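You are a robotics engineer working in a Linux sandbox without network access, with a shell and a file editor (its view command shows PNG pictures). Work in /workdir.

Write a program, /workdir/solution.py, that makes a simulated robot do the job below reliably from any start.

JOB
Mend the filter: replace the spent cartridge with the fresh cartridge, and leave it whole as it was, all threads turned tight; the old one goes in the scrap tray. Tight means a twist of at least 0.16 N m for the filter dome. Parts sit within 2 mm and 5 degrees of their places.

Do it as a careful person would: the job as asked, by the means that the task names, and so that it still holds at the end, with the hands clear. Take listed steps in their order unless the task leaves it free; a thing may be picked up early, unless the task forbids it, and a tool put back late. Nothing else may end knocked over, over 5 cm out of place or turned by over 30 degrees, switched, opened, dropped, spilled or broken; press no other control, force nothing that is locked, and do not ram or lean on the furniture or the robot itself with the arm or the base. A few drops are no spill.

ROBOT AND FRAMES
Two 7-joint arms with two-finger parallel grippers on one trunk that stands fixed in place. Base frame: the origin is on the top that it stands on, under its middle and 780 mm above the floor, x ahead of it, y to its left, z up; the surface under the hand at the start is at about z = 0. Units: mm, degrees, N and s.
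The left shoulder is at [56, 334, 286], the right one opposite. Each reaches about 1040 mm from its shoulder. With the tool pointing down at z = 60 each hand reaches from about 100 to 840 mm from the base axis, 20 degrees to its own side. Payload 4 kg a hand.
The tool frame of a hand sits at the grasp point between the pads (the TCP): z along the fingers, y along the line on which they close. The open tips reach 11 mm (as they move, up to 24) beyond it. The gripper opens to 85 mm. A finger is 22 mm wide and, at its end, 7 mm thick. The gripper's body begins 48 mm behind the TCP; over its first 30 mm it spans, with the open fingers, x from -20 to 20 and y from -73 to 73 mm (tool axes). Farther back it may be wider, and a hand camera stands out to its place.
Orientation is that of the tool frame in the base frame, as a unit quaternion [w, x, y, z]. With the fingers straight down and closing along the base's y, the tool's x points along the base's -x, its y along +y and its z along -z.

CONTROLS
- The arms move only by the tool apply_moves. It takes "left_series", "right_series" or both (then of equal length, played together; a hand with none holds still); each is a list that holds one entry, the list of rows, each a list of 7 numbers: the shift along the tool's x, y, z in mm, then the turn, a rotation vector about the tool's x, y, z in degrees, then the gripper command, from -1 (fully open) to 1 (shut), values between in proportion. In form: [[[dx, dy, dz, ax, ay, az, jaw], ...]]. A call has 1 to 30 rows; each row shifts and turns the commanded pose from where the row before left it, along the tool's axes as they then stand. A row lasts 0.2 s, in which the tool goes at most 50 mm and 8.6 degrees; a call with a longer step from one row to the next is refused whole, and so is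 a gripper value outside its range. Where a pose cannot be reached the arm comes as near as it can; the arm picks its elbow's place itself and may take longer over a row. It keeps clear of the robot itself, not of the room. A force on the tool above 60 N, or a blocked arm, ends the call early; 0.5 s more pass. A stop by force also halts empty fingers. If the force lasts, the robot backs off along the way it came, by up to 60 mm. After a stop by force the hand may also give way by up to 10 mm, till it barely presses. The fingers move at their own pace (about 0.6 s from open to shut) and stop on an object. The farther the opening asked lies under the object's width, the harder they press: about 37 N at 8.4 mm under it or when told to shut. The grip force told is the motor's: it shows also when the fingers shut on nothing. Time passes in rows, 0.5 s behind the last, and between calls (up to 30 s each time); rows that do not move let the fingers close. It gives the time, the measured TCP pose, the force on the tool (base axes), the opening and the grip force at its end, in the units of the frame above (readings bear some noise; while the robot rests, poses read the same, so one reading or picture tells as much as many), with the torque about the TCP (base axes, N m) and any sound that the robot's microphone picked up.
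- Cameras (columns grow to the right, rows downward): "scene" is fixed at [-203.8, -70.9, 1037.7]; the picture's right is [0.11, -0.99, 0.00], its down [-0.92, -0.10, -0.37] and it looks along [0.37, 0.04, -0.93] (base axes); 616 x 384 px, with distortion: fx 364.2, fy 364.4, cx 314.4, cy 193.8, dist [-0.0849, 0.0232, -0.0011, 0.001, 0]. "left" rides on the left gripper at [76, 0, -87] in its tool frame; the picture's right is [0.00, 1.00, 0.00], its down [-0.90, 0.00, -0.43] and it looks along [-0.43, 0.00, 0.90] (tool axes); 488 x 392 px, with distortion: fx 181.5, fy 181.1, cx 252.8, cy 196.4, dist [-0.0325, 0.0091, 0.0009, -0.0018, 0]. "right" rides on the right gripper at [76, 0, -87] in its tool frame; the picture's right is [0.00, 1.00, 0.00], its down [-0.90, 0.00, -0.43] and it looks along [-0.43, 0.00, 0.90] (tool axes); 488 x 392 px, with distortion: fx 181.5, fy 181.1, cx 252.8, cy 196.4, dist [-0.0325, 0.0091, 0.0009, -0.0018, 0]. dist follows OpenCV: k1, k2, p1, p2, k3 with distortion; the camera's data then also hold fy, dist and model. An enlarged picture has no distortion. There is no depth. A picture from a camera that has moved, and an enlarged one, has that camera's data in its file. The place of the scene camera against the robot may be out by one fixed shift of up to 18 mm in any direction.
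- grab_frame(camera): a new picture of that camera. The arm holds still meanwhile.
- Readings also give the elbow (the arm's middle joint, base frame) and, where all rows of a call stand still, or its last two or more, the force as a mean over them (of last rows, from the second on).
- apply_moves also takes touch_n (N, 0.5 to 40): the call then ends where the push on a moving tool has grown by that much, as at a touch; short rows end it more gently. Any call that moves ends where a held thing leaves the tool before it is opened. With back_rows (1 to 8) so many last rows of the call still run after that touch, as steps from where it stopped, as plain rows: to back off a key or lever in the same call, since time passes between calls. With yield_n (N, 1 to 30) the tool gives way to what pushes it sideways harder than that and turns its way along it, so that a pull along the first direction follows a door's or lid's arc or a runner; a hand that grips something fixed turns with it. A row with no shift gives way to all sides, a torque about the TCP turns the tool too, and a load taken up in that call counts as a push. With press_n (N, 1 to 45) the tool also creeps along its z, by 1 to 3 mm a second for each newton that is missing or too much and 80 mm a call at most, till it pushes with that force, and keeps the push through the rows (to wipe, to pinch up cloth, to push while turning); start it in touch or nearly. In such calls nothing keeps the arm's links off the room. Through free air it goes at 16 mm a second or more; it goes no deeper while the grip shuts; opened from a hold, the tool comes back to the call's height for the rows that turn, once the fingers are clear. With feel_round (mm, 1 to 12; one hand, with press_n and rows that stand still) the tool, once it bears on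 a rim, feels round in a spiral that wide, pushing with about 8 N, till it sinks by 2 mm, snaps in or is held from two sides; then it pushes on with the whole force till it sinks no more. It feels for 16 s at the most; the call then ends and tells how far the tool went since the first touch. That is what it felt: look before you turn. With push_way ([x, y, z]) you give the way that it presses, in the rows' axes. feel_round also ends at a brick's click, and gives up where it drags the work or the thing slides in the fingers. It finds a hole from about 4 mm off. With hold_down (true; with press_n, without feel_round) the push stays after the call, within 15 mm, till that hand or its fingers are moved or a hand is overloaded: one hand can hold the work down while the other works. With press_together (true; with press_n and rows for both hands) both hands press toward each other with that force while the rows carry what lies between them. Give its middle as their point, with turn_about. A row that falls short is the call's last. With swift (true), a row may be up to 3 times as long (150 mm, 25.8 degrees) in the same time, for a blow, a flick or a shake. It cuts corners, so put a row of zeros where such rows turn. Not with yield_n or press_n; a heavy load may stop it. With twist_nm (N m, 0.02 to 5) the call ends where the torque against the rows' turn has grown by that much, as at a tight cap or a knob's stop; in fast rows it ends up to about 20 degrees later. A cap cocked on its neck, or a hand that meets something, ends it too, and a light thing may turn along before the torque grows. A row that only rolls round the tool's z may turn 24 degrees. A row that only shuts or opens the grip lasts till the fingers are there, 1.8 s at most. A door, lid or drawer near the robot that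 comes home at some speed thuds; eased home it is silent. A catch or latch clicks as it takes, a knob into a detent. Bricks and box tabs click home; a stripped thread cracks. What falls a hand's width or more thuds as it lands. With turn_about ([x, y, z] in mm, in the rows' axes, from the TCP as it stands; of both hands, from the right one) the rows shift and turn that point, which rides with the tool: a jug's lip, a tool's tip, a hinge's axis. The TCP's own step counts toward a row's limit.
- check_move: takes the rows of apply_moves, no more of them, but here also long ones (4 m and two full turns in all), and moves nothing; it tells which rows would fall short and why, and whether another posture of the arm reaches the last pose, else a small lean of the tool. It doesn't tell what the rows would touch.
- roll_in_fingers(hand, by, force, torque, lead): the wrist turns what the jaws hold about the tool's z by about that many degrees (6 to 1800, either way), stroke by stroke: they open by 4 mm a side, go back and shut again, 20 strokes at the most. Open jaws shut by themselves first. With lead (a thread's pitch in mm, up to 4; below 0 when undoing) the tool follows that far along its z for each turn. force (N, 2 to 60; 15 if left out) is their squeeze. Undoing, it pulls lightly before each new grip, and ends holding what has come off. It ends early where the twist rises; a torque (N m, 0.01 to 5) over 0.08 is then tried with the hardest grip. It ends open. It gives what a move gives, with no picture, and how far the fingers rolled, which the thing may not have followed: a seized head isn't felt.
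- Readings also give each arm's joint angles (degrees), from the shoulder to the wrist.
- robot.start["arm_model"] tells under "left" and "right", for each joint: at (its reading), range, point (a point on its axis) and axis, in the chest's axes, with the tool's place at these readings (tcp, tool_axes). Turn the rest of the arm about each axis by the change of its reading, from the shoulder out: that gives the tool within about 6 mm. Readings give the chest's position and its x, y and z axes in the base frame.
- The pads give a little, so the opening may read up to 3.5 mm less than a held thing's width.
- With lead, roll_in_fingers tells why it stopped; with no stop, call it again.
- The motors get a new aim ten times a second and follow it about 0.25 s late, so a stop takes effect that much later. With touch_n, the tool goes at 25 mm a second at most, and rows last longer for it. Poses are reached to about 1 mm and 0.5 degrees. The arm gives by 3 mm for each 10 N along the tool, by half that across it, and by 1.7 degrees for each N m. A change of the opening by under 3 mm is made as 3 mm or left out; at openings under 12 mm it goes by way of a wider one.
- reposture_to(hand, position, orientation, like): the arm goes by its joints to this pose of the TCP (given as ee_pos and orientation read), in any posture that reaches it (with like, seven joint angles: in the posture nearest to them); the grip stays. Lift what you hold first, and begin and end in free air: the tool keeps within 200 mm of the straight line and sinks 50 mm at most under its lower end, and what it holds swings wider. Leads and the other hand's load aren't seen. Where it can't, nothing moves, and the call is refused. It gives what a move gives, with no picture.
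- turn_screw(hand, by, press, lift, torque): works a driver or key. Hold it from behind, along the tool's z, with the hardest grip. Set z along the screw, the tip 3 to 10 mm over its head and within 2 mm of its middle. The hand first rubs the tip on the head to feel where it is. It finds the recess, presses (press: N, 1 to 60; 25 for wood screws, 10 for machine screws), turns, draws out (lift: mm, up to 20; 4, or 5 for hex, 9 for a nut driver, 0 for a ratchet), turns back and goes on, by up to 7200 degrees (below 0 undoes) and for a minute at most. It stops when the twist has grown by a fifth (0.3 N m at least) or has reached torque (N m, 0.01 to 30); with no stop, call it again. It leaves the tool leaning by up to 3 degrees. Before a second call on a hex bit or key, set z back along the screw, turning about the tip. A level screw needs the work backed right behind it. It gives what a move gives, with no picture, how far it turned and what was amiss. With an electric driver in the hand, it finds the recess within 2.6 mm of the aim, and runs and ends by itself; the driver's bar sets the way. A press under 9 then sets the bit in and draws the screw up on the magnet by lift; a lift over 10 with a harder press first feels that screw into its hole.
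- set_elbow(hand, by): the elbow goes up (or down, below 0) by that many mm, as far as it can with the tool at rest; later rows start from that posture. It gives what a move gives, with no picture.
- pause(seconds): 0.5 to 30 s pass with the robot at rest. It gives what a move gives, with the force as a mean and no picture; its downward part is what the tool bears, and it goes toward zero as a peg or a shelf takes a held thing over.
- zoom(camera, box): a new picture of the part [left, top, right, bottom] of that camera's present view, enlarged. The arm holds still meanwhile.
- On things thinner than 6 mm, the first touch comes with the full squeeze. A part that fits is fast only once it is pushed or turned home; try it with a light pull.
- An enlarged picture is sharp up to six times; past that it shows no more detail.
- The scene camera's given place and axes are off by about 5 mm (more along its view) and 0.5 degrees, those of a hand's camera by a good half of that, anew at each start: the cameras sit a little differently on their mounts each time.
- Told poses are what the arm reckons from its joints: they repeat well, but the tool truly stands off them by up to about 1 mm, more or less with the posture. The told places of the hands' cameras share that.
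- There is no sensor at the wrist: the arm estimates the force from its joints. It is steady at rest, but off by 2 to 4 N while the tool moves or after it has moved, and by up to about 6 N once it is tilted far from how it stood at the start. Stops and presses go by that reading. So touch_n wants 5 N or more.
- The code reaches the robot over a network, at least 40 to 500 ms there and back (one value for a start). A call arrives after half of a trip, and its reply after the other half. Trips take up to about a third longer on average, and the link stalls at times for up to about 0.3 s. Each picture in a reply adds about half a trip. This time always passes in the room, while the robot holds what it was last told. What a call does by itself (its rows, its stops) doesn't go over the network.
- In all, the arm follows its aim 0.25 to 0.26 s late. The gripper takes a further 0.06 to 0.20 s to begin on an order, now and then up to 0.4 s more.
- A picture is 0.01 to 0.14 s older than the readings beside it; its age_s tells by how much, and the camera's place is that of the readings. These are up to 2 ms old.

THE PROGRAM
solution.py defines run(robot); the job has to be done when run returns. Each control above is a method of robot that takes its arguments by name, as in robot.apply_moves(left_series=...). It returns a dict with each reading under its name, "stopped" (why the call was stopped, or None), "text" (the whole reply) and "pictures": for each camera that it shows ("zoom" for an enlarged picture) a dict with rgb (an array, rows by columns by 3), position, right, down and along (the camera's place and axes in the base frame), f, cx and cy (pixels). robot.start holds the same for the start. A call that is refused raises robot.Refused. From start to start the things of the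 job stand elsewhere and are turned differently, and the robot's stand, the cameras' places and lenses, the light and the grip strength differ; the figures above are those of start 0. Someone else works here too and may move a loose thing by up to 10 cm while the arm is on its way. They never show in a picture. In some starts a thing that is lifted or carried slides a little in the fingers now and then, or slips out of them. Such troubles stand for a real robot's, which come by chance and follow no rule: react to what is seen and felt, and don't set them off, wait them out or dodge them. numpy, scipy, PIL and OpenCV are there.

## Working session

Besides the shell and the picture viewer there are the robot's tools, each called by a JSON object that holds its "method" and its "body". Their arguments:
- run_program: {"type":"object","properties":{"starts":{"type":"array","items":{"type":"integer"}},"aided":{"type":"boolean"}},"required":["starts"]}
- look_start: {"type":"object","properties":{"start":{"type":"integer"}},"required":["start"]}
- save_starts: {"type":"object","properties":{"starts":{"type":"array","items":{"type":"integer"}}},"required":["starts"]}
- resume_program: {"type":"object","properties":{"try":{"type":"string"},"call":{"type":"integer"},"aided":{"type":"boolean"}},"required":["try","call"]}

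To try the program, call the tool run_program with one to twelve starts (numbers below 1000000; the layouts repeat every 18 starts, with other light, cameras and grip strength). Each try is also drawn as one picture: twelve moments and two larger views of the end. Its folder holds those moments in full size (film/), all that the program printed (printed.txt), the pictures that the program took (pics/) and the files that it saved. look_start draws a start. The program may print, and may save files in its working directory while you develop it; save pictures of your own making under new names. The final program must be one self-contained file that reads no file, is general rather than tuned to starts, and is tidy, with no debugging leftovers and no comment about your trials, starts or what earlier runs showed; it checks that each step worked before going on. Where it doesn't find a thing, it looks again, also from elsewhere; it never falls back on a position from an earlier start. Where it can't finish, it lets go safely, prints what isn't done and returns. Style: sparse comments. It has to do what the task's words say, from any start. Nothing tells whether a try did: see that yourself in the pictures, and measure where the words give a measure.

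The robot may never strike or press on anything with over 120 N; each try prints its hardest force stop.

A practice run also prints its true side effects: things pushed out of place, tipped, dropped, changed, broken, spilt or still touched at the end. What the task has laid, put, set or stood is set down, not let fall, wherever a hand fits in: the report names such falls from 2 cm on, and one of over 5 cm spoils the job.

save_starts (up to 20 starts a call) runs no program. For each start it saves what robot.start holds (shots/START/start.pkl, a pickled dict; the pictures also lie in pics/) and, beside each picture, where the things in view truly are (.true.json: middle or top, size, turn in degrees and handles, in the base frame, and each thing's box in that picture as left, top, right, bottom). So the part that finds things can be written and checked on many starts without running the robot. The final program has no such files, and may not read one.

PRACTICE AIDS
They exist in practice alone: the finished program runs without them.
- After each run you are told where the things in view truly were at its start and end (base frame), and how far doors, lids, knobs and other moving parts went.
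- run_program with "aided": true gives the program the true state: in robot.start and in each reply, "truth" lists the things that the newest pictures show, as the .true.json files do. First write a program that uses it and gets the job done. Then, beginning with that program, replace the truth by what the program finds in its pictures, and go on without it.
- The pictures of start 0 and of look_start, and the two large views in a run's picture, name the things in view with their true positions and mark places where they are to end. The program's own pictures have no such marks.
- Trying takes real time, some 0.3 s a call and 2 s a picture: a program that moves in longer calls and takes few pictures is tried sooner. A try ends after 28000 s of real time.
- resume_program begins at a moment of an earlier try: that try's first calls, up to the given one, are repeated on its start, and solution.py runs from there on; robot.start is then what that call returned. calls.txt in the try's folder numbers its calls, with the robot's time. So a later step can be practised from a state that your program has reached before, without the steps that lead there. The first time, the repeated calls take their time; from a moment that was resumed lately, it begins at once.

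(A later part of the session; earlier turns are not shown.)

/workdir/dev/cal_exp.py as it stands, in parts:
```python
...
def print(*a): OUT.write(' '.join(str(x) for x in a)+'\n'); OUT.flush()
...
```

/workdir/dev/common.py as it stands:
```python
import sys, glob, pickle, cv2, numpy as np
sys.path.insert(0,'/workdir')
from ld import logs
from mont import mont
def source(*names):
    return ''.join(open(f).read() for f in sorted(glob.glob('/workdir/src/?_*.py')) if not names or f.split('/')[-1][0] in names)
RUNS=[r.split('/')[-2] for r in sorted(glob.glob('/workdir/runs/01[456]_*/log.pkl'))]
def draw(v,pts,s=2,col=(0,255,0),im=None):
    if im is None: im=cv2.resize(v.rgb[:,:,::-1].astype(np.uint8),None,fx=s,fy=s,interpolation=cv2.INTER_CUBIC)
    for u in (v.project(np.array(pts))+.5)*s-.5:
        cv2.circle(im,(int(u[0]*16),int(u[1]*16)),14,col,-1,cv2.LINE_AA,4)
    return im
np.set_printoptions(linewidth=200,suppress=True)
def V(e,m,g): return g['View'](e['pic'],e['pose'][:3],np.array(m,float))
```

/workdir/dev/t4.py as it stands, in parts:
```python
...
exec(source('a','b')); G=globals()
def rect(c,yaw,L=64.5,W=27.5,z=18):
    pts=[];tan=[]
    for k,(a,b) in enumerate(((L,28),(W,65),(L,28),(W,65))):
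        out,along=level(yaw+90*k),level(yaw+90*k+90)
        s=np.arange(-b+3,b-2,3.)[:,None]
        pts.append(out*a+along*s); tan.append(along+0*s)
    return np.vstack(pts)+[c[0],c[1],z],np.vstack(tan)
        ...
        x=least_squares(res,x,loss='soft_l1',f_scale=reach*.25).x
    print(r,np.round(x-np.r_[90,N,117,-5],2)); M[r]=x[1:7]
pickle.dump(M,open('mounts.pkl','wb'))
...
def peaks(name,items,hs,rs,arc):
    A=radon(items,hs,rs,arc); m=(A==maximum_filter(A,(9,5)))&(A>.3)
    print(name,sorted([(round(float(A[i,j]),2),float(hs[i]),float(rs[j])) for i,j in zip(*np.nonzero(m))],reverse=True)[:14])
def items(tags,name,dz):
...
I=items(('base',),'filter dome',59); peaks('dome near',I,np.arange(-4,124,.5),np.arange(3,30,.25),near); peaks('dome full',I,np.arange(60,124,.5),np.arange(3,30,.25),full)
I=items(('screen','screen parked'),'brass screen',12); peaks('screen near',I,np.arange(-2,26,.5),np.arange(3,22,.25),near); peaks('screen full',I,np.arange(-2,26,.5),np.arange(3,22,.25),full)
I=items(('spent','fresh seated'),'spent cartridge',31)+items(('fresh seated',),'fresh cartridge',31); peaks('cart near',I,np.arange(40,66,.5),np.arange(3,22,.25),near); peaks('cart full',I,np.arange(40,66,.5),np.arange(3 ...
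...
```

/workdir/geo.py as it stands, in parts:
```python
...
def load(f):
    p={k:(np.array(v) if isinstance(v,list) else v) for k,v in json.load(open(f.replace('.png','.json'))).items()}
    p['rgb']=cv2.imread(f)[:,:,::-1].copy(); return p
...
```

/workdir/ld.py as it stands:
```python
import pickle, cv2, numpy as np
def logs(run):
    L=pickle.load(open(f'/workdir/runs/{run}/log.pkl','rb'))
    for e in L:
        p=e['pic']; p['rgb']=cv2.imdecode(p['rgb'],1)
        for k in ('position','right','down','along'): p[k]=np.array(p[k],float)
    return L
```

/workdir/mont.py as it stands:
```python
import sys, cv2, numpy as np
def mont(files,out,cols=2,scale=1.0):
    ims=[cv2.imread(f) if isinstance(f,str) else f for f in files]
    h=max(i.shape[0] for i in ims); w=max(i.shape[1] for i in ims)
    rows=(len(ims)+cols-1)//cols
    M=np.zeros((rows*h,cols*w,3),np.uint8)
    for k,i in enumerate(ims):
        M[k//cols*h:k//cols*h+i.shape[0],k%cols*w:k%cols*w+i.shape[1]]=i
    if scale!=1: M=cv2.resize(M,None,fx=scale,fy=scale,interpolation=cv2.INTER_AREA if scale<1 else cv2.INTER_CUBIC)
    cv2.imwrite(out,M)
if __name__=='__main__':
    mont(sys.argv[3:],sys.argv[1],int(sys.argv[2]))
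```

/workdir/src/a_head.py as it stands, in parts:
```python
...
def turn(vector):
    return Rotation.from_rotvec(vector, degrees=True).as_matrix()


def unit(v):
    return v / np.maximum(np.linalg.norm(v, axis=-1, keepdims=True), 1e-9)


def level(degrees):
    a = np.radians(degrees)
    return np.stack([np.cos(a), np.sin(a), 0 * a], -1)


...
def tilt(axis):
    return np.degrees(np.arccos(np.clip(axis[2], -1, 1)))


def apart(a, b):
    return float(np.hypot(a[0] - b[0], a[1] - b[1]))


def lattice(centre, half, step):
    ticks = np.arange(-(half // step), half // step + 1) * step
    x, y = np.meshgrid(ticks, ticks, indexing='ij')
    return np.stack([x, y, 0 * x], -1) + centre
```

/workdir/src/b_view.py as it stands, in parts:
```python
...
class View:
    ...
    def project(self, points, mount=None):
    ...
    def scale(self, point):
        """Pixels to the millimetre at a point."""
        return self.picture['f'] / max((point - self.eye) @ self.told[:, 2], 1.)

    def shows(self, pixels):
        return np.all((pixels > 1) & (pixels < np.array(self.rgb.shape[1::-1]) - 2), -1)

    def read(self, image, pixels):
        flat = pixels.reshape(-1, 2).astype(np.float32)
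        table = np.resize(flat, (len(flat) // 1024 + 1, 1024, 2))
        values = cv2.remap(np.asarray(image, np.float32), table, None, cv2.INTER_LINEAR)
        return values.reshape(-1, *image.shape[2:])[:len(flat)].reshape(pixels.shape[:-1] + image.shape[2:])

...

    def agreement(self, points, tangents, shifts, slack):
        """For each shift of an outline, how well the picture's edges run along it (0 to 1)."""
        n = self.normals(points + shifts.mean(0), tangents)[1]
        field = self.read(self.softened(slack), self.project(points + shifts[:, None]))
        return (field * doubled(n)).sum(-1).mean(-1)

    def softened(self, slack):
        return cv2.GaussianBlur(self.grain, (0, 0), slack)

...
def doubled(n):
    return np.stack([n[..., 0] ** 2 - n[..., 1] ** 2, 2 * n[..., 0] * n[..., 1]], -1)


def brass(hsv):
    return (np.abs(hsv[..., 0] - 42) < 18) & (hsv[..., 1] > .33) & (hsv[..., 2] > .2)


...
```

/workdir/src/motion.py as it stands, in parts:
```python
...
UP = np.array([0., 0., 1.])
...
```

```bash
cd /workdir/dev; sed -i 's/W=27.5,z=18/W=27.5,z=16.6/; s/^    print(r,np.round(x-np.r_\[90,N,117,-5\],2)); /    /' t4.py; cat >> t4.py <<'E'
I=items(('dome parked',),'filter dome',59); I=[(v,f) for v,f in I if f[2]<5]; peaks('parked near',I,np.arange(-4,124,.5),np.arange(3,30,.25),near); peaks('parked full',I,np.arange(60,124,.5),np.arange(3,30,.25),full)
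I=items(('dome held',),'filter dome',59); peaks('held near',I,np.arange(-4,124,.5),np.arange(20,30,.25),near*.6)
I=items(('fresh','fresh held'),'fresh cartridge',31)+items(('spent held',),'spent cartridge',31); peaks('cart near',I,np.arange(-3,66,.5),np.arange(6,18,.25),near*.7)
E
python3 t4.py | sed 's/  */ /g'
```

```text
dome near [(0.74, 4.0, 27.5), (0.73, 78.5, 25.0), (0.66, 88.0, 24.75), (0.64, 22.0, 27.5), (0.62, 118.0, 7.75), (0.6, 71.0, 25.0), (0.6, 62.5, 23.0), (0.58, 21.0, 25.0), (0.54, 100.0, 7.0), (0.53, 92.0, 23.0), (0.52, 96.5, 7.75), (0.51, 30.5, 26.75), (0.48, 67.5, 3.75), (0.46, 68.5, 16.25)]
dome full [(0.6, 86.5, 24.5), (0.59, 83.0, 25.5), (0.56, 118.0, 7.75), (0.55, 89.5, 22.5), (0.5, 118.5, 5.0), (0.36, 60.0, 16.0), (0.32, 96.5, 5.75), (0.31, 108.5, 3.0), (0.31, 93.5, 7.0), (0.31, 66.5, 22.25)]
screen near [(0.79, 8.0, 17.5), (0.67, 9.0, 6.25), (0.55, 24.0, 6.25)]
screen full [(0.82, 9.0, 17.75), (0.52, 24.5, 6.25), (0.43, 9.0, 6.25)]
cart near [(0.48, 61.5, 7.5), (0.43, 62.0, 15.75)]
cart full [(0.5, 61.5, 7.5), (0.49, 62.5, 15.75)]
base full [(0.89, 19.0, 27.5), (0.88, 36.5, 20.25), (0.85, 41.5, 18.5), (0.82, 30.0, 21.75), (0.65, 14.5, 16.0), (0.61, 19.0, 14.75), (0.57, 15.0, 19.0), (0.56, 20.5, 17.25)]
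parked near [(0.78, 17.5, 26.75), (0.67, 20.5, 24.75), (0.63, -2.5, 27.0), (0.58, 31.0, 26.75), (0.55, 34.0, 24.75), (0.53, 21.0, 22.25), (0.52, 85.0, 24.5), (0.47, 49.5, 25.0), (0.47, 45.5, 25.0), (0.46, 117.5, 7.5), (0.46, 97.5, 7.25), (0.45, -0.5, 18.25), (0.34, 72.5, 25.0), (0.32, 116.5, 5.0)]
parked full [(0.6, 86.0, 24.5), (0.49, 117.5, 7.5), (0.41, 118.5, 5.25), (0.39, 123.0, 3.0), (0.38, 121.5, 3.75)]
held near [(0.62, 19.0, 26.5), (0.6, -0.5, 26.5), (0.48, 22.0, 25.0), (0.37, 34.0, 28.75), (0.34, 86.5, 23.5), (0.32, 83.0, 21.75), (0.31, 80.5, 20.25)]
cart near [(0.6, 0.5, 15.25), (0.48, 62.5, 7.75), (0.45, 12.0, 17.0), (0.34, 62.5, 15.25), (0.32, 56.0, 16.25)]
```

```bash
cd /workdir && cat > src/c_things.py <<'E'


# ---- the things of the job ----

def solve(residuals, start):
    return least_squares(residuals, start, loss='soft_l1', diff_step=None, max_nfev=40).x


def misfit(view, points, edges, reach, mount=None):
    """How far outline points lie from their edges, weighted so that an outline counts as a few readings."""
    found, normals, weight = edges
    off = ((view.project(points, mount) - found) * normals).sum(-1) / view.scale(points.mean(0))
    soft = .12 + .25 * reach
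    return weight * off / np.hypot(1, off / soft) / (.15 * np.sqrt(len(points) / 8))


class Part:
    """A round part. profile and rims are (height, radius); foot and axis say where it is."""

    def __init__(self, name, profile, rims, colour, hold, reach, width, tilts):
        self.name, self.rims, self.colour, self.tilts = name, rims, colour, tilts
        self.heights, self.radii = np.array(profile, float).T
        self.height, self.radius = self.heights[-1], self.radii.max()
        self.hold, self.reach, self.width = hold, reach, width
        self.foot, self.axis = None, UP

    @property
    def middle(self):
        return self.foot + self.axis * self.height / 2

    def lift(self, axis):
        """The foot's height over the surface that the part rests on."""
        return -np.min(self.heights * axis[2] - self.radii * np.hypot(axis[0], axis[1]))

    def hides(self, points, eye, foot, axis, margin=-.5):
        rays = points + unit(eye - points) * np.arange(1., self.height + 2 * self.radius)[:, None, None] - foot
        h = rays @ axis
        r = np.linalg.norm(rays - h[..., None] * axis, axis=-1)
        inside = (np.abs(h - self.height / 2) < self.height / 2 + margin)
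        return (inside & (r < np.interp(h, self.heights, self.radii) + margin)).any(0)

    def outline(self, eye, foot, axis, above=-np.inf):
        """Points and tangents of the rims and flanks that are seen from eye."""
        rise = (eye - foot) @ axis
        distance = np.linalg.norm(eye - foot - rise * axis)
        u = unit(eye - foot - rise * axis + 1e-6 * np.cross(axis, [.6, .8, 0]))
        v = np.cross(axis, u)
        points, tangents = [], []
        for h, r in self.rims:
            a = np.linspace(0, 2 * np.pi, int(10 + 1.6 * r), endpoint=False)[:, None]
            points += list(foot + h * axis + r * (np.cos(a) * u + np.sin(a) * v))
            tangents += list(np.cos(a) * v - np.sin(a) * u)
        for h0, r0, h1, r1 in zip(self.heights, self.radii, self.heights[1:], self.radii[1:]):
            cos = (r0 - (r0 - r1) / (h1 - h0) * (rise - h0)) / max(distance, 1e-6)
            for side in (-1, 1) if abs(cos) < .95 and h1 - h0 > 4 else ():
                out = cos * u + side * np.sqrt(1 - cos ** 2) * v
                a, b = foot + h0 * axis + r0 * out, foot + h1 * axis + r1 * out
                for s in np.linspace(0, 1, int((h1 - h0) / 5) + 2)[1:-1]:
                    points.append(a + s * (b - a))
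                    tangents.append(unit(b - a))
        points, tangents = np.array(points), np.array(tangents)
        seen = ~self.hides(points, eye, foot, axis) & (points[:, 2] > above)
        return points[seen], tangents[seen]

    def tint(self, view, points, foot, axis):
        """The share of the part's picture that has its colour."""
        if self.colour is None:
            return 1.
        inner = .7 * points + .3 * (foot + axis * self.height / 2)
        return float(view.read(self.colour(view.hsv), view.project(inner)).mean())

    def guesses(self, view, centre, half, step, axes, floors=(0,)):
        """Resting places around centre where the picture suits the part, best first."""
        found, tile = [], min(half, 24)
        field = view.softened(max(.45 * step * view.scale(centre), .6))
        mask = self.colour and cv2.blur(self.colour(view.hsv).astype(np.float32), (int(12 * view.scale(centre)) + 1,) * 2)
        for corner in lattice(centre, half + tile - 1, 2 * tile).reshape(-1, 3):
            for floor in floors:
                cells = lattice(corner, tile, step).reshape(-1, 3)
                pixels = view.project(cells)
                cells = cells[view.shows(pixels) & (view.read(mask, pixels) > .25 if self.colour else True)]
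                for axis in axes if len(cells) else ():
                    z = floor + self.lift(axis) + axis[2] * self.height / 2
                    feet = view.eye + (cells - view.eye) * (z - view.eye[2]) / (centre[2] - view.eye[2]) - axis * self.height / 2
                    points, tangents = self.outline(view.eye, feet.mean(0), axis)
                    scores = view.agreement(field, points, tangents, feet - feet.mean(0))
                    k = np.argmax(scores)
                    tint = self.tint(view, points + feet[k] - feet.mean(0), feet[k], axis)
                    found.append((scores[k] * min(1., 1.5 * tint), feet[k], axis))
        return sorted(found, key=lambda guess: -guess[0])

    def refine(self, view, foot, axis, slack, above=-np.inf, reaches=(2.5, 1.5, .8)):
        """Fit the outline; slack is how far it may move sideways and up (mm) and lean (degrees)."""
        spread = np.array([slack[0], slack[0], slack[1], slack[2], slack[2], slack[2]], float)
        pivot, x = foot + axis * self.hold, np.zeros(6)
        for reach in reaches:
            R = turn(x[3:])
            now = pivot + x[:3] - R @ axis * self.hold, R @ axis
            points, tangents = self.outline(view.eye, *now, above)
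            edges = view.edges(points, tangents, reach)
            local = (points - pivot - x[:3]) @ R
            x = solve(lambda y: np.r_[misfit(view, pivot + y[:3] + local @ turn(y[3:]).T, edges, reach), y / spread], x)
        axis = turn(x[3:]) @ axis
        foot = pivot + x[:3] - axis * self.hold
        points, tangents = self.outline(view.eye, foot, axis, above)
        score = view.agreement(view.softened(.7), points, tangents, np.zeros((1, 3)))[0]
        return score * min(1., 1.5 * self.tint(view, points, foot, axis)), foot, axis


def make_parts():
    tube, lips = [(0, 15.8), (62, 15.8)], [(0, 15.5), (0, 7.5), (62, 15.7), (62, 7.5)]
    return (
        Part('dome', [(0, 27), (18, 27), (18.1, 24.8), (86, 24.8), (97.5, 7.6), (118, 7.6)],
             [(0, 27), (18, 27), (86, 24.6), (97.5, 7.4), (118, 7.6), (118, 5.1)], None, 74, 9, 49, (92,)),
        Part('brass screen', [(0, 6), (7, 6), (7.1, 17.8), (9, 17.8), (9.1, 6.3), (24, 6.3)],
             [(0, 6), (8, 17.9), (9.1, 6.3), (24, 6.3)], brass, 14, 20, 13, (30, 127)),
        Part('spent cartridge', tube, lips, brown, 47, 9, 31, (90,)),
        Part('fresh cartridge', tube, lips, white, 47, 9, 31, (90,)))
E
python3 - <<'E'
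s=open('/workdir/src/b_view.py').read()
s=s.replace('''    def agreement(self, points, tangents, shifts, slack):''','''    def agreement(self, field, points, tangents, shifts):''')
s=s.replace('''        field = self.read(self.softened(slack), self.project(points + shifts[:, None]))
        return (field * doubled(n)).sum(-1).mean(-1)''','''        return (self.read(field, self.project(points + shifts[:, None])) * doubled(n)).sum(-1).mean(-1)''')
open('/workdir/src/b_view.py','w').write(s)
E
cd dev && cat > t7.py <<'E'
from common import *
import time, collections
exec(source('a','b','c')); G=globals()
M=pickle.load(open('mounts.pkl','rb'))
dome,screen,spent,fresh=make_parts()
NAME={dome:'filter dome',screen:'brass screen',spent:'spent cartridge',fresh:'fresh cartridge'}
R=collections.defaultdict(list); rng=np.random.default_rng(0); t0=time.time(); ims={}
for r in RUNS:
    for e in logs(r):
        if e['side']!='right': continue
        for tag,p in (('dome parked',dome),('screen parked',screen),('screen',screen),('spent',spent),('fresh seated',fresh),('fresh',fresh),('base',dome),('done',dome)):
            if e['tag']!=tag or NAME[p] not in e['truth']: continue
            v=V(e,M[r],G); t=np.array(e['truth'][NAME[p]]['centre'],float); tf=t-UP*p.height/2
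            g=p.guesses(v,t+np.r_[rng.uniform(-5,5,2),0],9,1.2,[UP],(tf[2],))[0]
            above=39 if tag in('spent','fresh seated') else -99
            s,f,a=p.refine(v,g[1],UP,(10,.5,.5),above)
            s2,f2,a2=p.refine(v,f,UP,(10,10,10),above)
            R[tag].append(np.r_[g[0],s,f-tf,s2,f2-tf,tilt(a2)])
            ims[tag]=draw(v,p.outline(v.eye,f,a,above)[0],1)
for k,a in R.items():
    a=np.array(a); print(k,len(a),'\n mean',a.mean(0).round(2),'\n min ',a.min(0).round(2),'\n max ',a.max(0).round(2))
print(time.time()-t0); mont(list(ims.values()),'../m1.png',4,.9)
E
python3 t7.py
```

```text
Traceback (most recent call last):
  File "/workdir/dev/t7.py", line 14, in <module>
    g=p.guesses(v,t+np.r_[rng.uniform(-5,5,2),0],9,1.2,[UP],(tf[2],))[0]
      ~~~~~~~~~~~~~~~~~~~~~~~~~~~~~~~~~~~~~~~~~~~~~~~~~~~~~~~~~~~~~~~^^^
IndexError: list index out of range
```

View /workdir/m1.png

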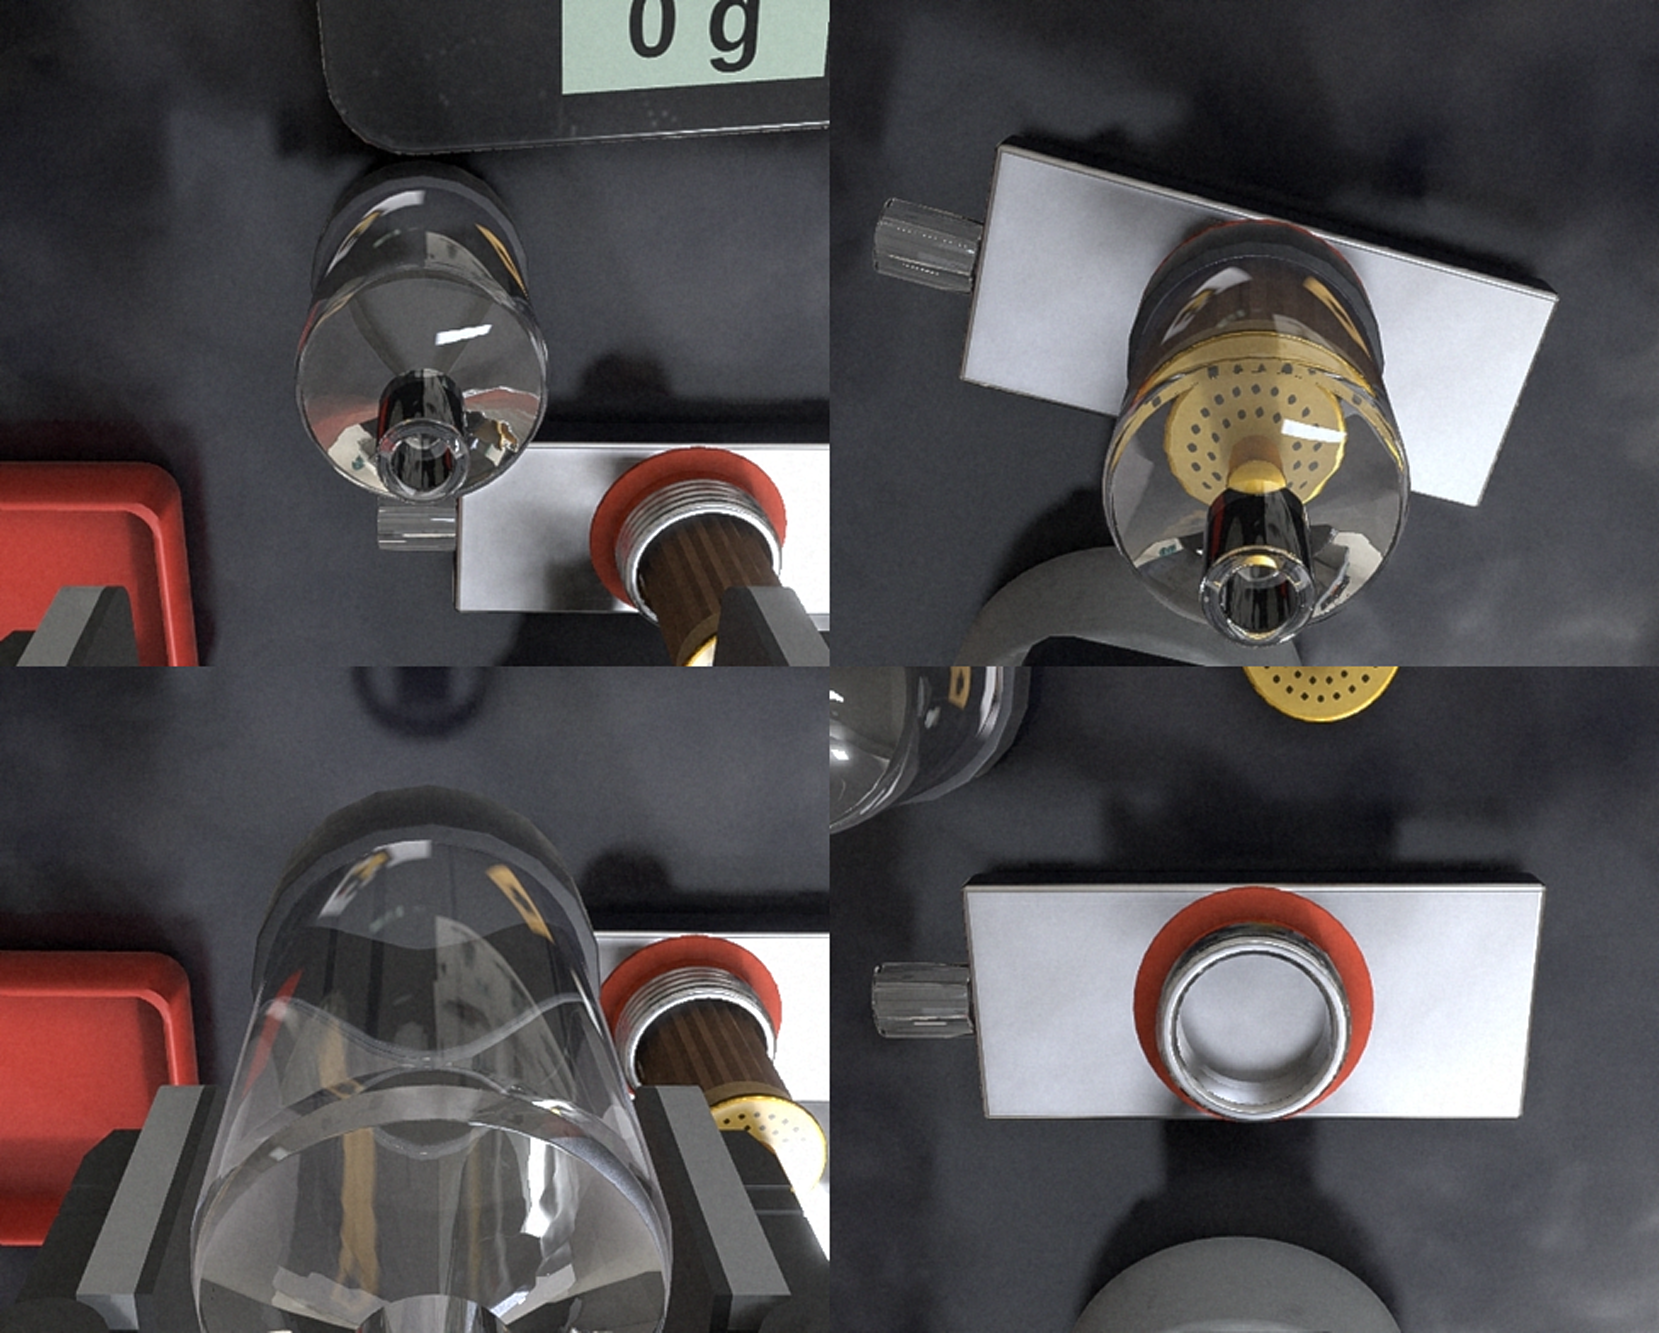

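```bash
cd /workdir/dev && python3 - <<'E'
s=open('t7.py').read()
s=s.replace("(tf[2],))[0]","(tf[2],))\n            if not g: print('none',r,tag,t,v.project(t),v.read(v.hsv,v.project(t))); continue\n            g=g[0]")
open('t7.py','w').write(s)
E
python3 t7.py
```

```text
none 014_start2 screen parked [ 161. -109.   12.] [713.36400057 374.17040567] [0. 0. 0.]
none 014_start2 screen [ 150. -114.   12.] [716.53990643 -56.89531432] [0. 0. 0.]
none 015_start4 screen [ 201. -108.   12.] [ 742.83498123 -329.39673378] [0. 0. 0.]
base 72 
 mean [ 0.54  0.61  0.51 -0.03  0.07  0.6   1.06 -0.09  2.26  0.44] 
 min  [ 0.49  0.53 -0.96 -1.29 -0.05  0.44 -2.38 -5.95 -0.94  0.03] 
 max  [ 0.63  0.71  1.74  0.88  0.2   0.73  4.98  3.64 10.23  1.46]
dome parked 34 
 mean [0.53 0.62 0.08 0.15 0.06 0.62 0.24 0.17 1.01 0.37] 
 min  [ 0.46  0.54 -0.89 -0.69 -0.02  0.55 -0.92 -0.83 -3.36  0.07] 
 max  [0.61 0.7  1.05 1.26 0.14 0.7  1.43 1.22 4.45 0.94]
screen 32 
 mean [ 0.59  0.85 -0.15  0.02  0.32  0.86  0.23  0.04  1.28  0.61] 
 min  [ 0.53  0.83 -1.45 -0.84 -0.01  0.83 -0.84 -0.77 -0.49  0.27] 
 max  [0.65 0.89 0.79 0.83 0.85 0.9  1.3  0.81 2.49 1.06]
screen parked 34 
 mean [ 0.59  0.87 -0.44 -0.12  0.07  0.87 -0.54 -0.16  0.08  0.85] 
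 min  [ 0.49  0.84 -1.09 -0.78 -0.13  0.84 -1.33 -0.79 -0.9   0.6 ] 
 max  [0.65 0.89 0.4  0.56 0.23 0.9  0.24 0.48 0.92 1.15]
spent 18 
 mean [ 0.6   0.82 -0.17  0.03  0.3   0.82  0.56  0.35  1.63  0.44] 
 min  [ 0.53  0.78 -1.06 -0.54  0.13  0.8  -0.6  -0.43  0.3   0.08] 
 max  [0.65 0.86 1.1  0.71 0.48 0.85 1.84 1.   2.85 0.74]
fresh seated 17 
 mean [ 0.54  0.79 -0.25 -0.05  0.35  0.79  0.46  0.22  1.96  0.53] 
 min  [ 0.51  0.75 -1.03 -0.92  0.23  0.75 -0.79 -0.83  1.09  0.12] 
 max  [0.58 0.83 0.47 0.5  0.53 0.82 2.   0.84 2.96 0.84]
done 16 
 mean [ 0.55  0.62  0.22 -0.27  0.09  0.62  0.14 -0.15  2.53  0.44] 
 min  [ 0.49  0.54 -0.43 -1.63 -0.05  0.54 -3.11 -1.95 -0.23  0.04] 
 max  [0.61 0.71 1.09 0.99 0.21 0.71 1.89 3.92 9.61 0.98]
fresh 3 
 mean [ 0.68  0.86 -0.39  0.14  0.35  0.88  0.1   0.17  1.95  0.24] 
 min  [ 0.62  0.85 -0.81  0.    0.23  0.87 -0.08  0.13  1.5   0.13] 
 max  [0.72 0.88 0.05 0.24 0.45 0.89 0.41 0.22 2.81 0.36]
29.663180589675903
```

```bash
cd /workdir && sed -i 's/tube, lips = .*/tube, lips = [(0, 16), (62, 16)], [(0, 15.8), (0, 7.6), (62, 15.95), (62, 7.6)]/; s/(8, 17.9)/(8, 18)/; s/(18.1, 24.8), (86, 24.8), (97.5, 7.6), (118, 7.6)/(18.1, 25), (86, 25), (97.5, 7.8), (118, 7.8)/; s/(86, 24.6), (97.5, 7.4), (118, 7.6), (118, 5.1)/(86, 24.8), (97.5, 7.5), (118, 7.7), (118, 5.1)/' src/c_things.py && cd dev && python3 t7.py | grep -v "^none"
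```

```text
base 72 
 mean [ 0.54  0.61  0.53 -0.05  0.04  0.6   1.05 -0.18  0.98  0.65] 
 min  [ 0.49  0.54 -0.68 -1.2  -0.13  0.5  -1.34 -5.8  -2.82  0.14] 
 max  [0.62 0.7  1.74 0.85 0.19 0.74 4.38 2.   6.62 1.65]
dome parked 34 
 mean [ 0.53  0.62  0.05  0.13 -0.01  0.62  0.1   0.14 -0.19  0.33] 
 min  [ 0.45  0.54 -0.96 -0.71 -0.15  0.55 -1.17 -0.95 -2.57  0.04] 
 max  [0.61 0.7  1.04 0.84 0.09 0.7  1.27 0.96 1.9  0.73]
screen 32 
 mean [ 0.58  0.85 -0.22  0.02  0.18  0.86 -0.08  0.04  0.63  0.48] 
 min  [ 0.52  0.82 -1.54 -0.84 -0.09  0.82 -1.21 -0.77 -0.98  0.13] 
 max  [0.64 0.89 0.67 0.81 0.56 0.89 1.01 0.81 1.85 0.87]
screen parked 34 
 mean [ 0.58  0.87 -0.51 -0.12 -0.08  0.87 -0.89 -0.14 -0.66  0.73] 
 min  [ 0.49  0.83 -1.16 -0.76 -0.22  0.83 -1.69 -0.78 -1.6   0.42] 
 max  [ 0.65  0.89  0.3   0.57  0.09  0.89 -0.1   0.51  0.31  1.06]
spent 18 
 mean [ 0.61  0.81 -0.2   0.17 -0.19  0.82 -0.44  0.3  -0.66  0.38] 
 min  [ 0.55  0.77 -1.2  -0.44 -0.44  0.8  -1.45 -0.45 -1.91  0.02] 
 max  [0.65 0.83 0.93 0.85 0.07 0.85 0.82 1.01 0.53 0.68]
fresh seated 17 
 mean [ 0.55  0.78 -0.31  0.03 -0.09  0.79 -0.57  0.16 -0.34  0.43] 
 min  [ 0.51  0.75 -1.03 -0.95 -0.26  0.76 -1.68 -0.84 -1.08  0.09] 
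 max  [0.6  0.82 0.46 0.65 0.15 0.82 0.31 0.86 0.46 0.86]
done 16 
 mean [ 0.55  0.62  0.12 -0.04  0.05  0.62  0.21  0.04  1.45  0.63] 
 min  [ 0.49  0.55 -0.49 -1.4  -0.06  0.56 -1.91 -1.71 -1.36  0.12] 
 max  [0.6  0.7  0.85 1.   0.14 0.7  3.06 2.8  5.28 1.26]
fresh 3 
 mean [ 0.69  0.89 -0.81  0.14 -0.05  0.88 -0.82  0.15 -0.09  0.19] 
 min  [ 0.62  0.88 -1.19  0.02 -0.16  0.88 -1.02  0.1  -0.54  0.03] 
 max  [ 0.74  0.9  -0.38  0.29  0.16  0.9  -0.5   0.25  0.76  0.41]
28.10961389541626
```

View /workdir/m1.png

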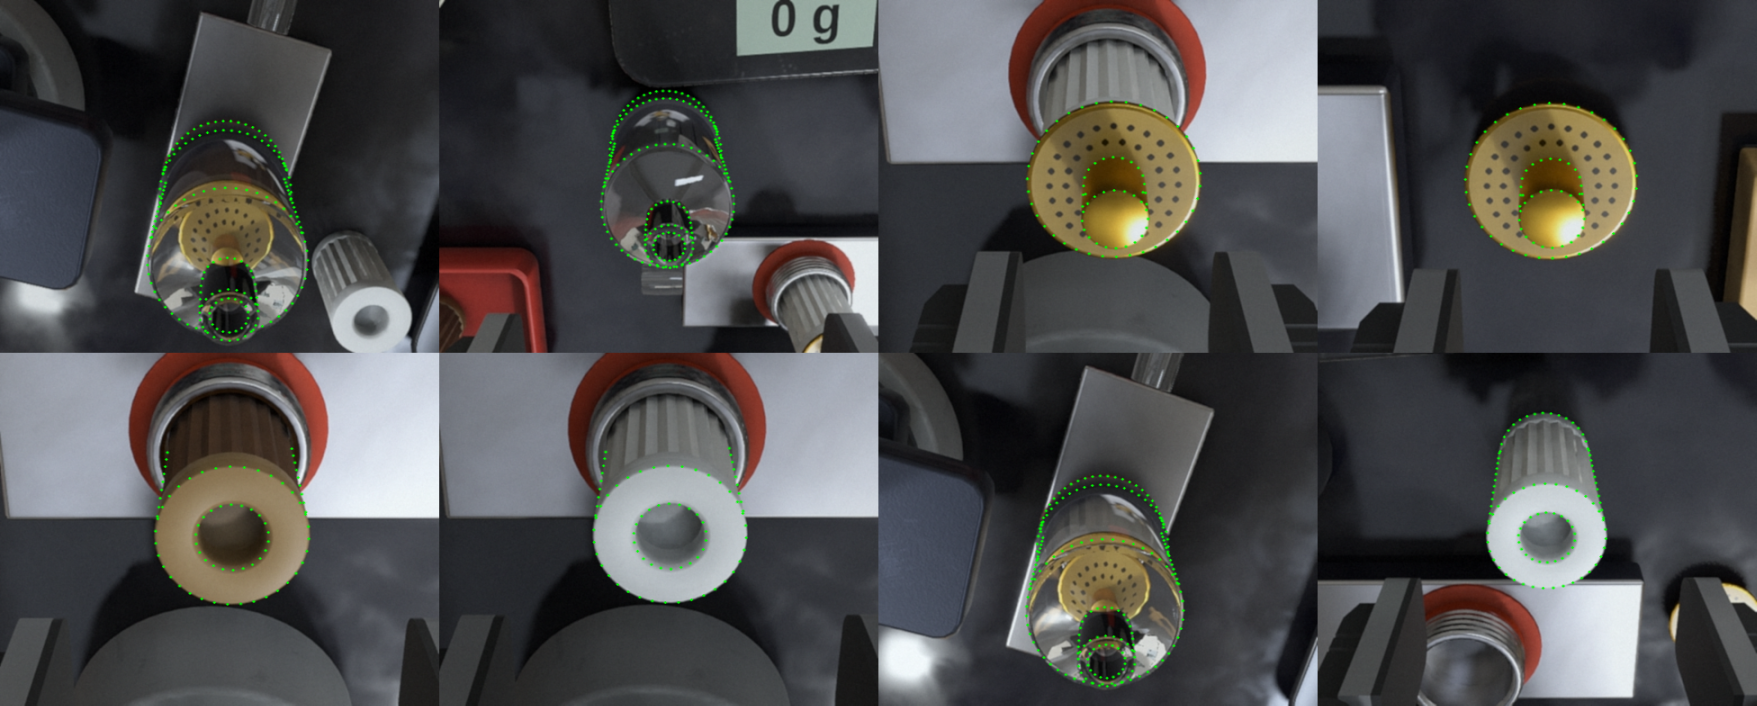

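```bash
cd /workdir && sed -i 's/(62, 15.95)/(62, 15.88)/; s/(8, 18)/(8, 17.95)/' src/c_things.py && cat >> src/c_things.py <<'E'


class Base:
    """The filter's plate, with the socket and the threaded neck at its middle."""
    SEAL, SOCKET, NECK = 20., 22., 38.

    def __init__(self, dome):
        self.dome, self.centre, self.yaw = dome, None, 0.

    def at(self, z):
        return self.centre + UP * z

    @staticmethod
    def outline(centre, yaw):
        points, tangents = [], []
        for k, (out, half) in enumerate([(64.5, 24), (27.5, 60)] * 2):
            s = np.arange(-half, half + 1, 3.)[:, None]
            points += list(centre + 16.6 * UP + out * level(yaw + 90. * k) + s * level(yaw + 90. * k + 90))
            tangents += [level(yaw + 90. * k + 90)] * len(s)
        return np.array(points), np.array(tangents)

    def open_outline(self, view, centre, yaw, covered):
        points, tangents = self.outline(centre, yaw)
        seen = view.shows(view.project(points))
        seen &= ~self.dome.hides(points, view.eye, centre + 17 * UP, UP, 2.5 if covered else -6.)
        return points[seen], tangents[seen], seen

    def guesses(self, view, centre, half, step, yaws, covered):
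        found, tile = [], min(half, 24)
        field = view.softened(max(.45 * step * view.scale(centre), .6))
        mask = cv2.dilate((brass(view.hsv) | red(view.hsv)).astype(np.uint8), np.ones((int(25 * view.scale(centre)) + 1,) * 2))
        for corner in lattice(centre, half + tile - 1, 2 * tile).reshape(-1, 3):
            cells = lattice(corner, tile, step).reshape(-1, 3)
            if half > 30:
                cells = cells[view.read(mask, view.project(cells + UP * (86 if covered else self.SEAL))) > .5]
            for yaw in yaws if len(cells) else ():
                points, tangents, seen = self.open_outline(view, cells.mean(0), yaw, covered)
                if seen.mean() > .25:
                    scores = view.agreement(field, points, tangents, cells - cells.mean(0))
                    found.append((scores.max(), cells[np.argmax(scores)], yaw))
        return sorted(found, key=lambda guess: -guess[0])

    def refine(self, views, centre, yaw, covered, told_mount=None):
        """Fit the plate in some views. Given the told mount, the camera's true one is fitted too."""
        x = np.r_[centre[:2], yaw, views[0].mount]
        free = 3 if told_mount is None else 9
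        for reach in (6, 3, 1.5, .8) if free > 3 else (2.5, 1.5, .8):
            seen = []
            for view in views:
                view.mount = x[3:]
                points, tangents, kept = self.open_outline(view, np.r_[x[:2], 0], x[2], covered)
                seen.append((view, kept, view.edges(points, tangents, reach, rising=True)))

            def residuals(y):
                y = np.r_[y, x[free:]]
                points = self.outline(np.r_[y[:2], 0], y[2])[0]
                prior = (y[3:] - told_mount) / [4, 4, 6, .35, .35, .35] if free > 3 else []
                return np.concatenate([misfit(v, points[kept], edges, reach, y[3:]) for v, kept, edges in seen] + [prior])
            x = np.r_[solve(residuals, x[:free]), x[free:]]
        scores = []
        for view in views:
            view.mount = x[3:]
            points, tangents, _ = self.open_outline(view, np.r_[x[:2], 0], x[2], covered)
            scores.append(view.agreement(view.softened(.7), points, tangents, np.zeros((1, 3)))[0])
        return min(scores), np.r_[x[:2], 0], x[2]


class Tray:
    FLOOR, RIM = 4., 28.

    def __init__(self):
        self.centre, self.yaw, self.half = None, 0., np.zeros(2)

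    def find(self, view, base):
        cells = lattice(np.r_[view.tcp[:2], self.RIM], 450, 2)
        mask = view.read(red(view.hsv), view.project(cells)) > .5
        if base.centre is not None:
            mask &= np.linalg.norm(cells - base.at(self.RIM), axis=-1) > 36
        count, labels = cv2.connectedComponents(cv2.dilate(mask.astype(np.uint8), np.ones((7, 7))))
        for label in sorted(range(1, count), key=lambda k: -np.sum(labels == k))[:3]:
            blob = cells[mask & (labels == label)][:, :2].astype(np.float32)
            centre, size, yaw = cv2.minAreaRect(blob)
            if 75 < min(size) < 115 and 100 < max(size) < 145 and 4 * len(blob) > .4 * size[0] * size[1]:
                self.centre, self.yaw, self.half = np.r_[centre, 0], yaw, np.array(size) / 2
                return True
        return False

    def holds(self, point, margin):
        return bool(np.all(np.abs((point - self.centre) @ turn([0, 0, self.yaw]))[:2] < self.half - margin))
E
cd dev && cat > t8.py <<'E'
from common import *
import time, collections
exec(source('a','b','c')); G=globals()
M=pickle.load(open('mounts.pkl','rb'))
dome,screen,spent,fresh=make_parts(); base=Base(dome); tray=Tray()
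NAME={dome:'filter dome',screen:'brass screen',spent:'spent cartridge',fresh:'fresh cartridge'}
N=np.r_[0,-31.2,-111.2,0,0,0]
def rank(gs,t,off):
    out=[];
    for g in gs:
        c=g[1]+off(g)
        if all(apart(c,o[1])>15 for o in out): out.append((g[0],c))
        if len(out)>8: break
    k=[i for i,o in enumerate(out) if apart(o[1],t)<9]
    wrong=[o for o in out if apart(o[1],t)>=9]
    return (f'#{k[0]} {out[k[0]][0]:.2f} d{apart(out[k[0]][1],t):.0f}' if k else 'MISS')+(f' vs {wrong[0][0]:.2f}@{wrong[0][1][:2].round()}' if wrong else '')
for r in RUNS:
    L=logs(r); e=L[0]; v=V(e,N,G); c=np.r_[v.tcp[:2],0]; t0=time.time()
    gs=base.guesses(v,c,400,2.5,np.arange(0,180,4.),True); s='base '+rank(gs,[117,-5],lambda g:0)+f' {gs[0][2]} {time.time()-t0:.1f}s'
    base.centre=gs[0][1]; s+=f' | tray {tray.find(v,base)} {tray.centre[:2].round()} {(2*tray.half).round()}'; t0=time.time()
    gs=fresh.guesses(v,c+UP*31,400,2.5,[UP]); s+=' | fresh '+rank(gs,e['truth']['fresh cartridge']['centre'],lambda g:0)+f' {time.time()-t0:.1f}s'
    print(r[4:],s)
E
python3 t8.py | sed 's/  */ /g'
```

```text
start2 base #0 0.86 d2 vs 0.64@[104. 200.] 92.0 2.2s | tray True [ 88. 193.] [134. 102.] | fresh #0 0.76 d4 vs 0.38@[246. 26.] 0.6s
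start3 base #0 0.87 d1 vs 0.59@[104. 206.] 88.0 2.1s | tray True [ 90. 198.] [134. 100.] | fresh #0 0.72 d2 vs 0.36@[-138. -261.] 0.5s
start15 base #0 0.85 d1 vs 0.63@[100. 205.] 88.0 2.1s | tray True [ 87. 196.] [136. 102.] | fresh #0 0.73 d2 vs 0.37@[249. -7.] 0.5s
start3 base #0 0.85 d0 vs 0.60@[104. 204.] 92.0 2.1s | tray True [ 91. 198.] [136. 98.] | fresh #0 0.74 d2 vs 0.35@[-138. -260.] 0.5s
start4 base #0 0.82 d3 vs 0.60@[107. 205.] 88.0 2.6s | tray True [ 92. 198.] [100. 140.] | fresh #0 0.84 d3 vs 0.42@[251. -10.] 0.5s
start6 base #0 0.89 d4 vs 0.73@[104. 202.] 88.0 2.2s | tray True [ 93. 193.] [134. 98.] | fresh #0 0.91 d2 vs 0.33@[248. 28.] 0.5s
start8 base #0 0.85 d2 vs 0.65@[100. 205.] 92.0 2.0s | tray True [ 88. 197.] [136. 100.] | fresh #0 0.83 d5 vs 0.37@[-153. -267.] 0.5s
start19 base #0 0.85 d6 vs 0.65@[107. 196.] 88.0 2.0s | tray True [ 94. 190.] [130. 96.] | fresh #0 0.87 d3 vs 0.35@[248. 25.] 0.4s
start23 base #0 0.87 d3 vs 0.62@[102. 207.] 88.0 2.2s | tray True [ 86. 198.] [136. 100.] | fresh #0 0.89 d3 vs 0.38@[-178. -278.] 0.6s
start25 base #0 0.85 d2 vs 0.61@[100. 202.] 88.0 2.0s | tray True [ 86. 196.] [132. 100.] | fresh #0 0.86 d5 vs 0.35@[244. 28.] 0.5s
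start27 base #0 0.87 d4 vs 0.62@[105. 200.] 88.0 2.1s | tray True [ 91. 193.] [134. 98.] | fresh #0 0.82 d4 vs 0.33@[-127. -247.] 0.5s
start28 base #0 0.90 d5 vs 0.61@[104. 206.] 92.0 2.2s | tray True [ 90. 197.] [101. 136.] | fresh #0 0.67 d8 vs 0.38@[251. -6.] 0.5s
start29 base #0 0.85 d3 vs 0.69@[102. 202.] 88.0 2.1s | tray True [ 90. 194.] [132. 98.] | fresh #0 0.82 d7 vs 0.35@[-104. -210.] 0.6s
start30 base #0 0.91 d3 vs 0.64@[105. 205.] 88.0 2.2s | tray True [ 91. 198.] [134. 98.] | fresh #0 0.87 d4 vs 0.37@[-122. -237.] 0.6s
start31 base #0 0.86 d0 vs 0.64@[ 99. 204.] 92.0 2.4s | tray True [ 88. 196.] [136. 100.] | fresh #0 0.88 d1 vs 0.34@[246. 28.] 0.6s
start32 base #0 0.84 d6 vs 0.67@[104. 204.] 92.0 2.7s | tray True [ 92. 197.] [138. 100.] | fresh #0 0.87 d4 vs 0.39@[251. -10.] 0.5s
start34 base #0 0.87 d6 vs 0.66@[105. 205.] 92.0 2.3s | tray True [ 92. 196.] [136. 100.] | fresh #0 0.88 d4 vs 0.36@[252. -10.] 0.5s
start35 base #0 0.90 d2 vs 0.64@[100. 202.] 88.0 1.7s | tray True [ 85. 194.] [132. 98.] | fresh #0 0.93 d4 vs 0.38@[244. 28.] 0.5s
```

```bash
cd /workdir && python3 - <<'E'
s=open('src/c_things.py').read()
s=s.replace("if 75 < min(size) < 115 and 100 < max(size) < 145","if 75 < min(size) < 120 and 105 < max(size) < 155")
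s=s.replace('''                    found.append((scores.max(), cells[np.argmax(scores)], yaw))
''','''                    best = cells[np.argmax(scores)]
                    inner = .8 * (points - cells.mean(0)) + best + 3.5 * UP
                    found.append((scores.max() * (1 - view.read(red(view.hsv), view.project(inner)).mean()), best, yaw))
''')
open('src/c_things.py','w').write(s)
s=open('dev/t8.py').read()
s=s[:s.index('for r in RUNS')]+'''
for r in RUNS:
    for e in logs(r):
        if e['tag'] not in ('search','tray','end') or 'dist' not in e['pic']: continue
        if e['pose'][0]>400: continue
        v=V(e,M[r] if e['side']=='right' else N,G); c=np.r_[v.tcp[:2],0]; s=f"{e['tag']} {e['side'][0]}{e['pose'][:3].round()}"
        for p in (dome,screen):
            t=e['truth'].get(NAME[p])
            if t is None or t['centre'][2]>70: continue
            t0=time.time(); ax=[UP]+([turn(level(a)*tl)@UP for tl in p.tilts for a in np.arange(0,360,15.)] if t['tilt']>10 else [])
            gs=p.guesses(v,c+UP*p.height/2,300,2.5,ax); s+=f' | {p.name[:5]} '+rank(gs,t['centre'],lambda g:g[2]*p.height/2)+f' {time.time()-t0:.1f}s'+(f' {gs[0][2].round(2)}' if t['tilt']>10 else '')
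        if r[:3]=='016' and r[-2:] in ('19','25','27','32','35') or r[-2:]=='t2': print(r[4:],s)
'''
s=s.replace("for r in RUNS:","for r in [r for r in RUNS if r[-2:] in ('19','25','27','32','35','t2')]:")
open('dev/t9.py','w').write(s)
E
cd dev; python3 t9.py | sed 's/  */ /g'
```

```text
start2 tray r[ 88. 200. 180.] | dome #0 0.53 d0 vs 0.29@[ 83. 331.] 0.9s | brass #1 0.18 d2 vs 0.61@[ 70. 200.] 0.0s
start2 search l[117. -5. 230.] | dome #0 0.49 d6 vs 0.30@[ 99. 167.] 1.0s | brass #0 0.62 d6 vs 0.41@[ 66. 225.] 0.0s
start19 tray r[ 87. 200. 180.] | dome #0 0.48 d2 vs 0.26@[120. -20.] 0.9s | brass #1 0.15 d2 vs 0.44@[ 70. 200.] 0.0s
start19 search l[117. -5. 230.] | dome #0 0.63 d2 vs 0.30@[117. 154.] 1.0s | brass #0 0.58 d3 vs 0.48@[ 74. 228.] 0.0s
start19 search r[118. -4. 230.] | dome #0 0.48 d3 vs 0.43@[128. -4.] 1.0s | brass #0 0.60 d1 vs 0.50@[ 65. 243.] 0.0s
start25 tray r[ 88. 200. 180.] | dome #0 0.51 d2 vs 0.27@[118. -27.] 0.9s | brass #1 0.15 d3 vs 0.51@[ 68. 200.] 0.0s
start25 search r[118. -5. 230.] | dome #0 0.53 d2 vs 0.30@[118. -5.] 1.0s | brass #0 0.58 d1 vs 0.50@[ 62. 245.] 0.0s
start25 search r[117. -5. 230.] | dome #0 0.57 d1 vs 0.40@[127. -5.] 1.0s | brass #0 0.60 d0 vs 0.49@[ 64. 245.] 0.0s
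start27 tray r[ 87. 200. 180.] | dome #0 0.52 d1 vs 0.27@[120. -20.] 0.9s | brass #1 0.16 d4 vs 0.53@[ 69. 200.] 0.0s
start27 search l[117. -5. 230.] | dome #0 0.47 d1 vs 0.30@[187. 8.] 1.0s | brass #0 0.61 d1 vs 0.48@[ 69. 230.] 0.0s
start27 search r[116. -6. 230.] | dome #0 0.58 d1 vs 0.41@[126. -6.] 1.0s | brass #0 0.58 d3 vs 0.50@[ 63. 244.] 0.0s
start32 tray r[ 87. 200. 179.] | dome #0 0.55 d1 vs 0.31@[120. -18.] 0.9s | brass #2 0.10 d1 vs 0.59@[ 70. 200.] 0.0s
start32 search l[117. -5. 230.] | dome #0 0.49 d2 vs 0.28@[104. 170.] 1.0s | brass #0 0.60 d1 vs 0.44@[ 71. 225.] 0.0s
start32 search r[118. -5. 230.] | dome #0 0.65 d1 vs 0.45@[125. -5.] 1.0s | brass #0 0.60 d1 vs 0.54@[ 65. 245.] 0.0s
start32 end r[192. -18. 135.] | dome #0 0.53 d1 vs 0.22@[ 294. -114.] 0.8s | brass #1 0.47 d2 vs 0.54@[ 35. 263.] 1.2s [-0.35 0.35 0.87]
start32 end r[193. -19. 260.] | dome #0 0.56 d3 vs 0.33@[135. -6.] 1.0s | brass #1 0.53 d1 vs 0.72@[ 54. 243.] 1.3s [-0.4 0.69 -0.6 ]
start35 tray r[ 87. 200. 180.] | dome #0 0.50 d2 vs 0.30@[120. -20.] 0.9s | brass #0 0.74 d2 vs 0.52@[ 70. 200.] 0.0s
start35 search r[116. -5. 230.] | dome #0 0.61 d1 vs 0.32@[190. -28.] 1.0s | brass #0 0.61 d2 vs 0.56@[ 63. 247.] 0.0s
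start35 search r[118. -5. 230.] | dome #0 0.58 d1 vs 0.45@[128. -5.] 0.9s | brass #0 0.60 d2 vs 0.54@[ 62. 248.] 0.0s
```

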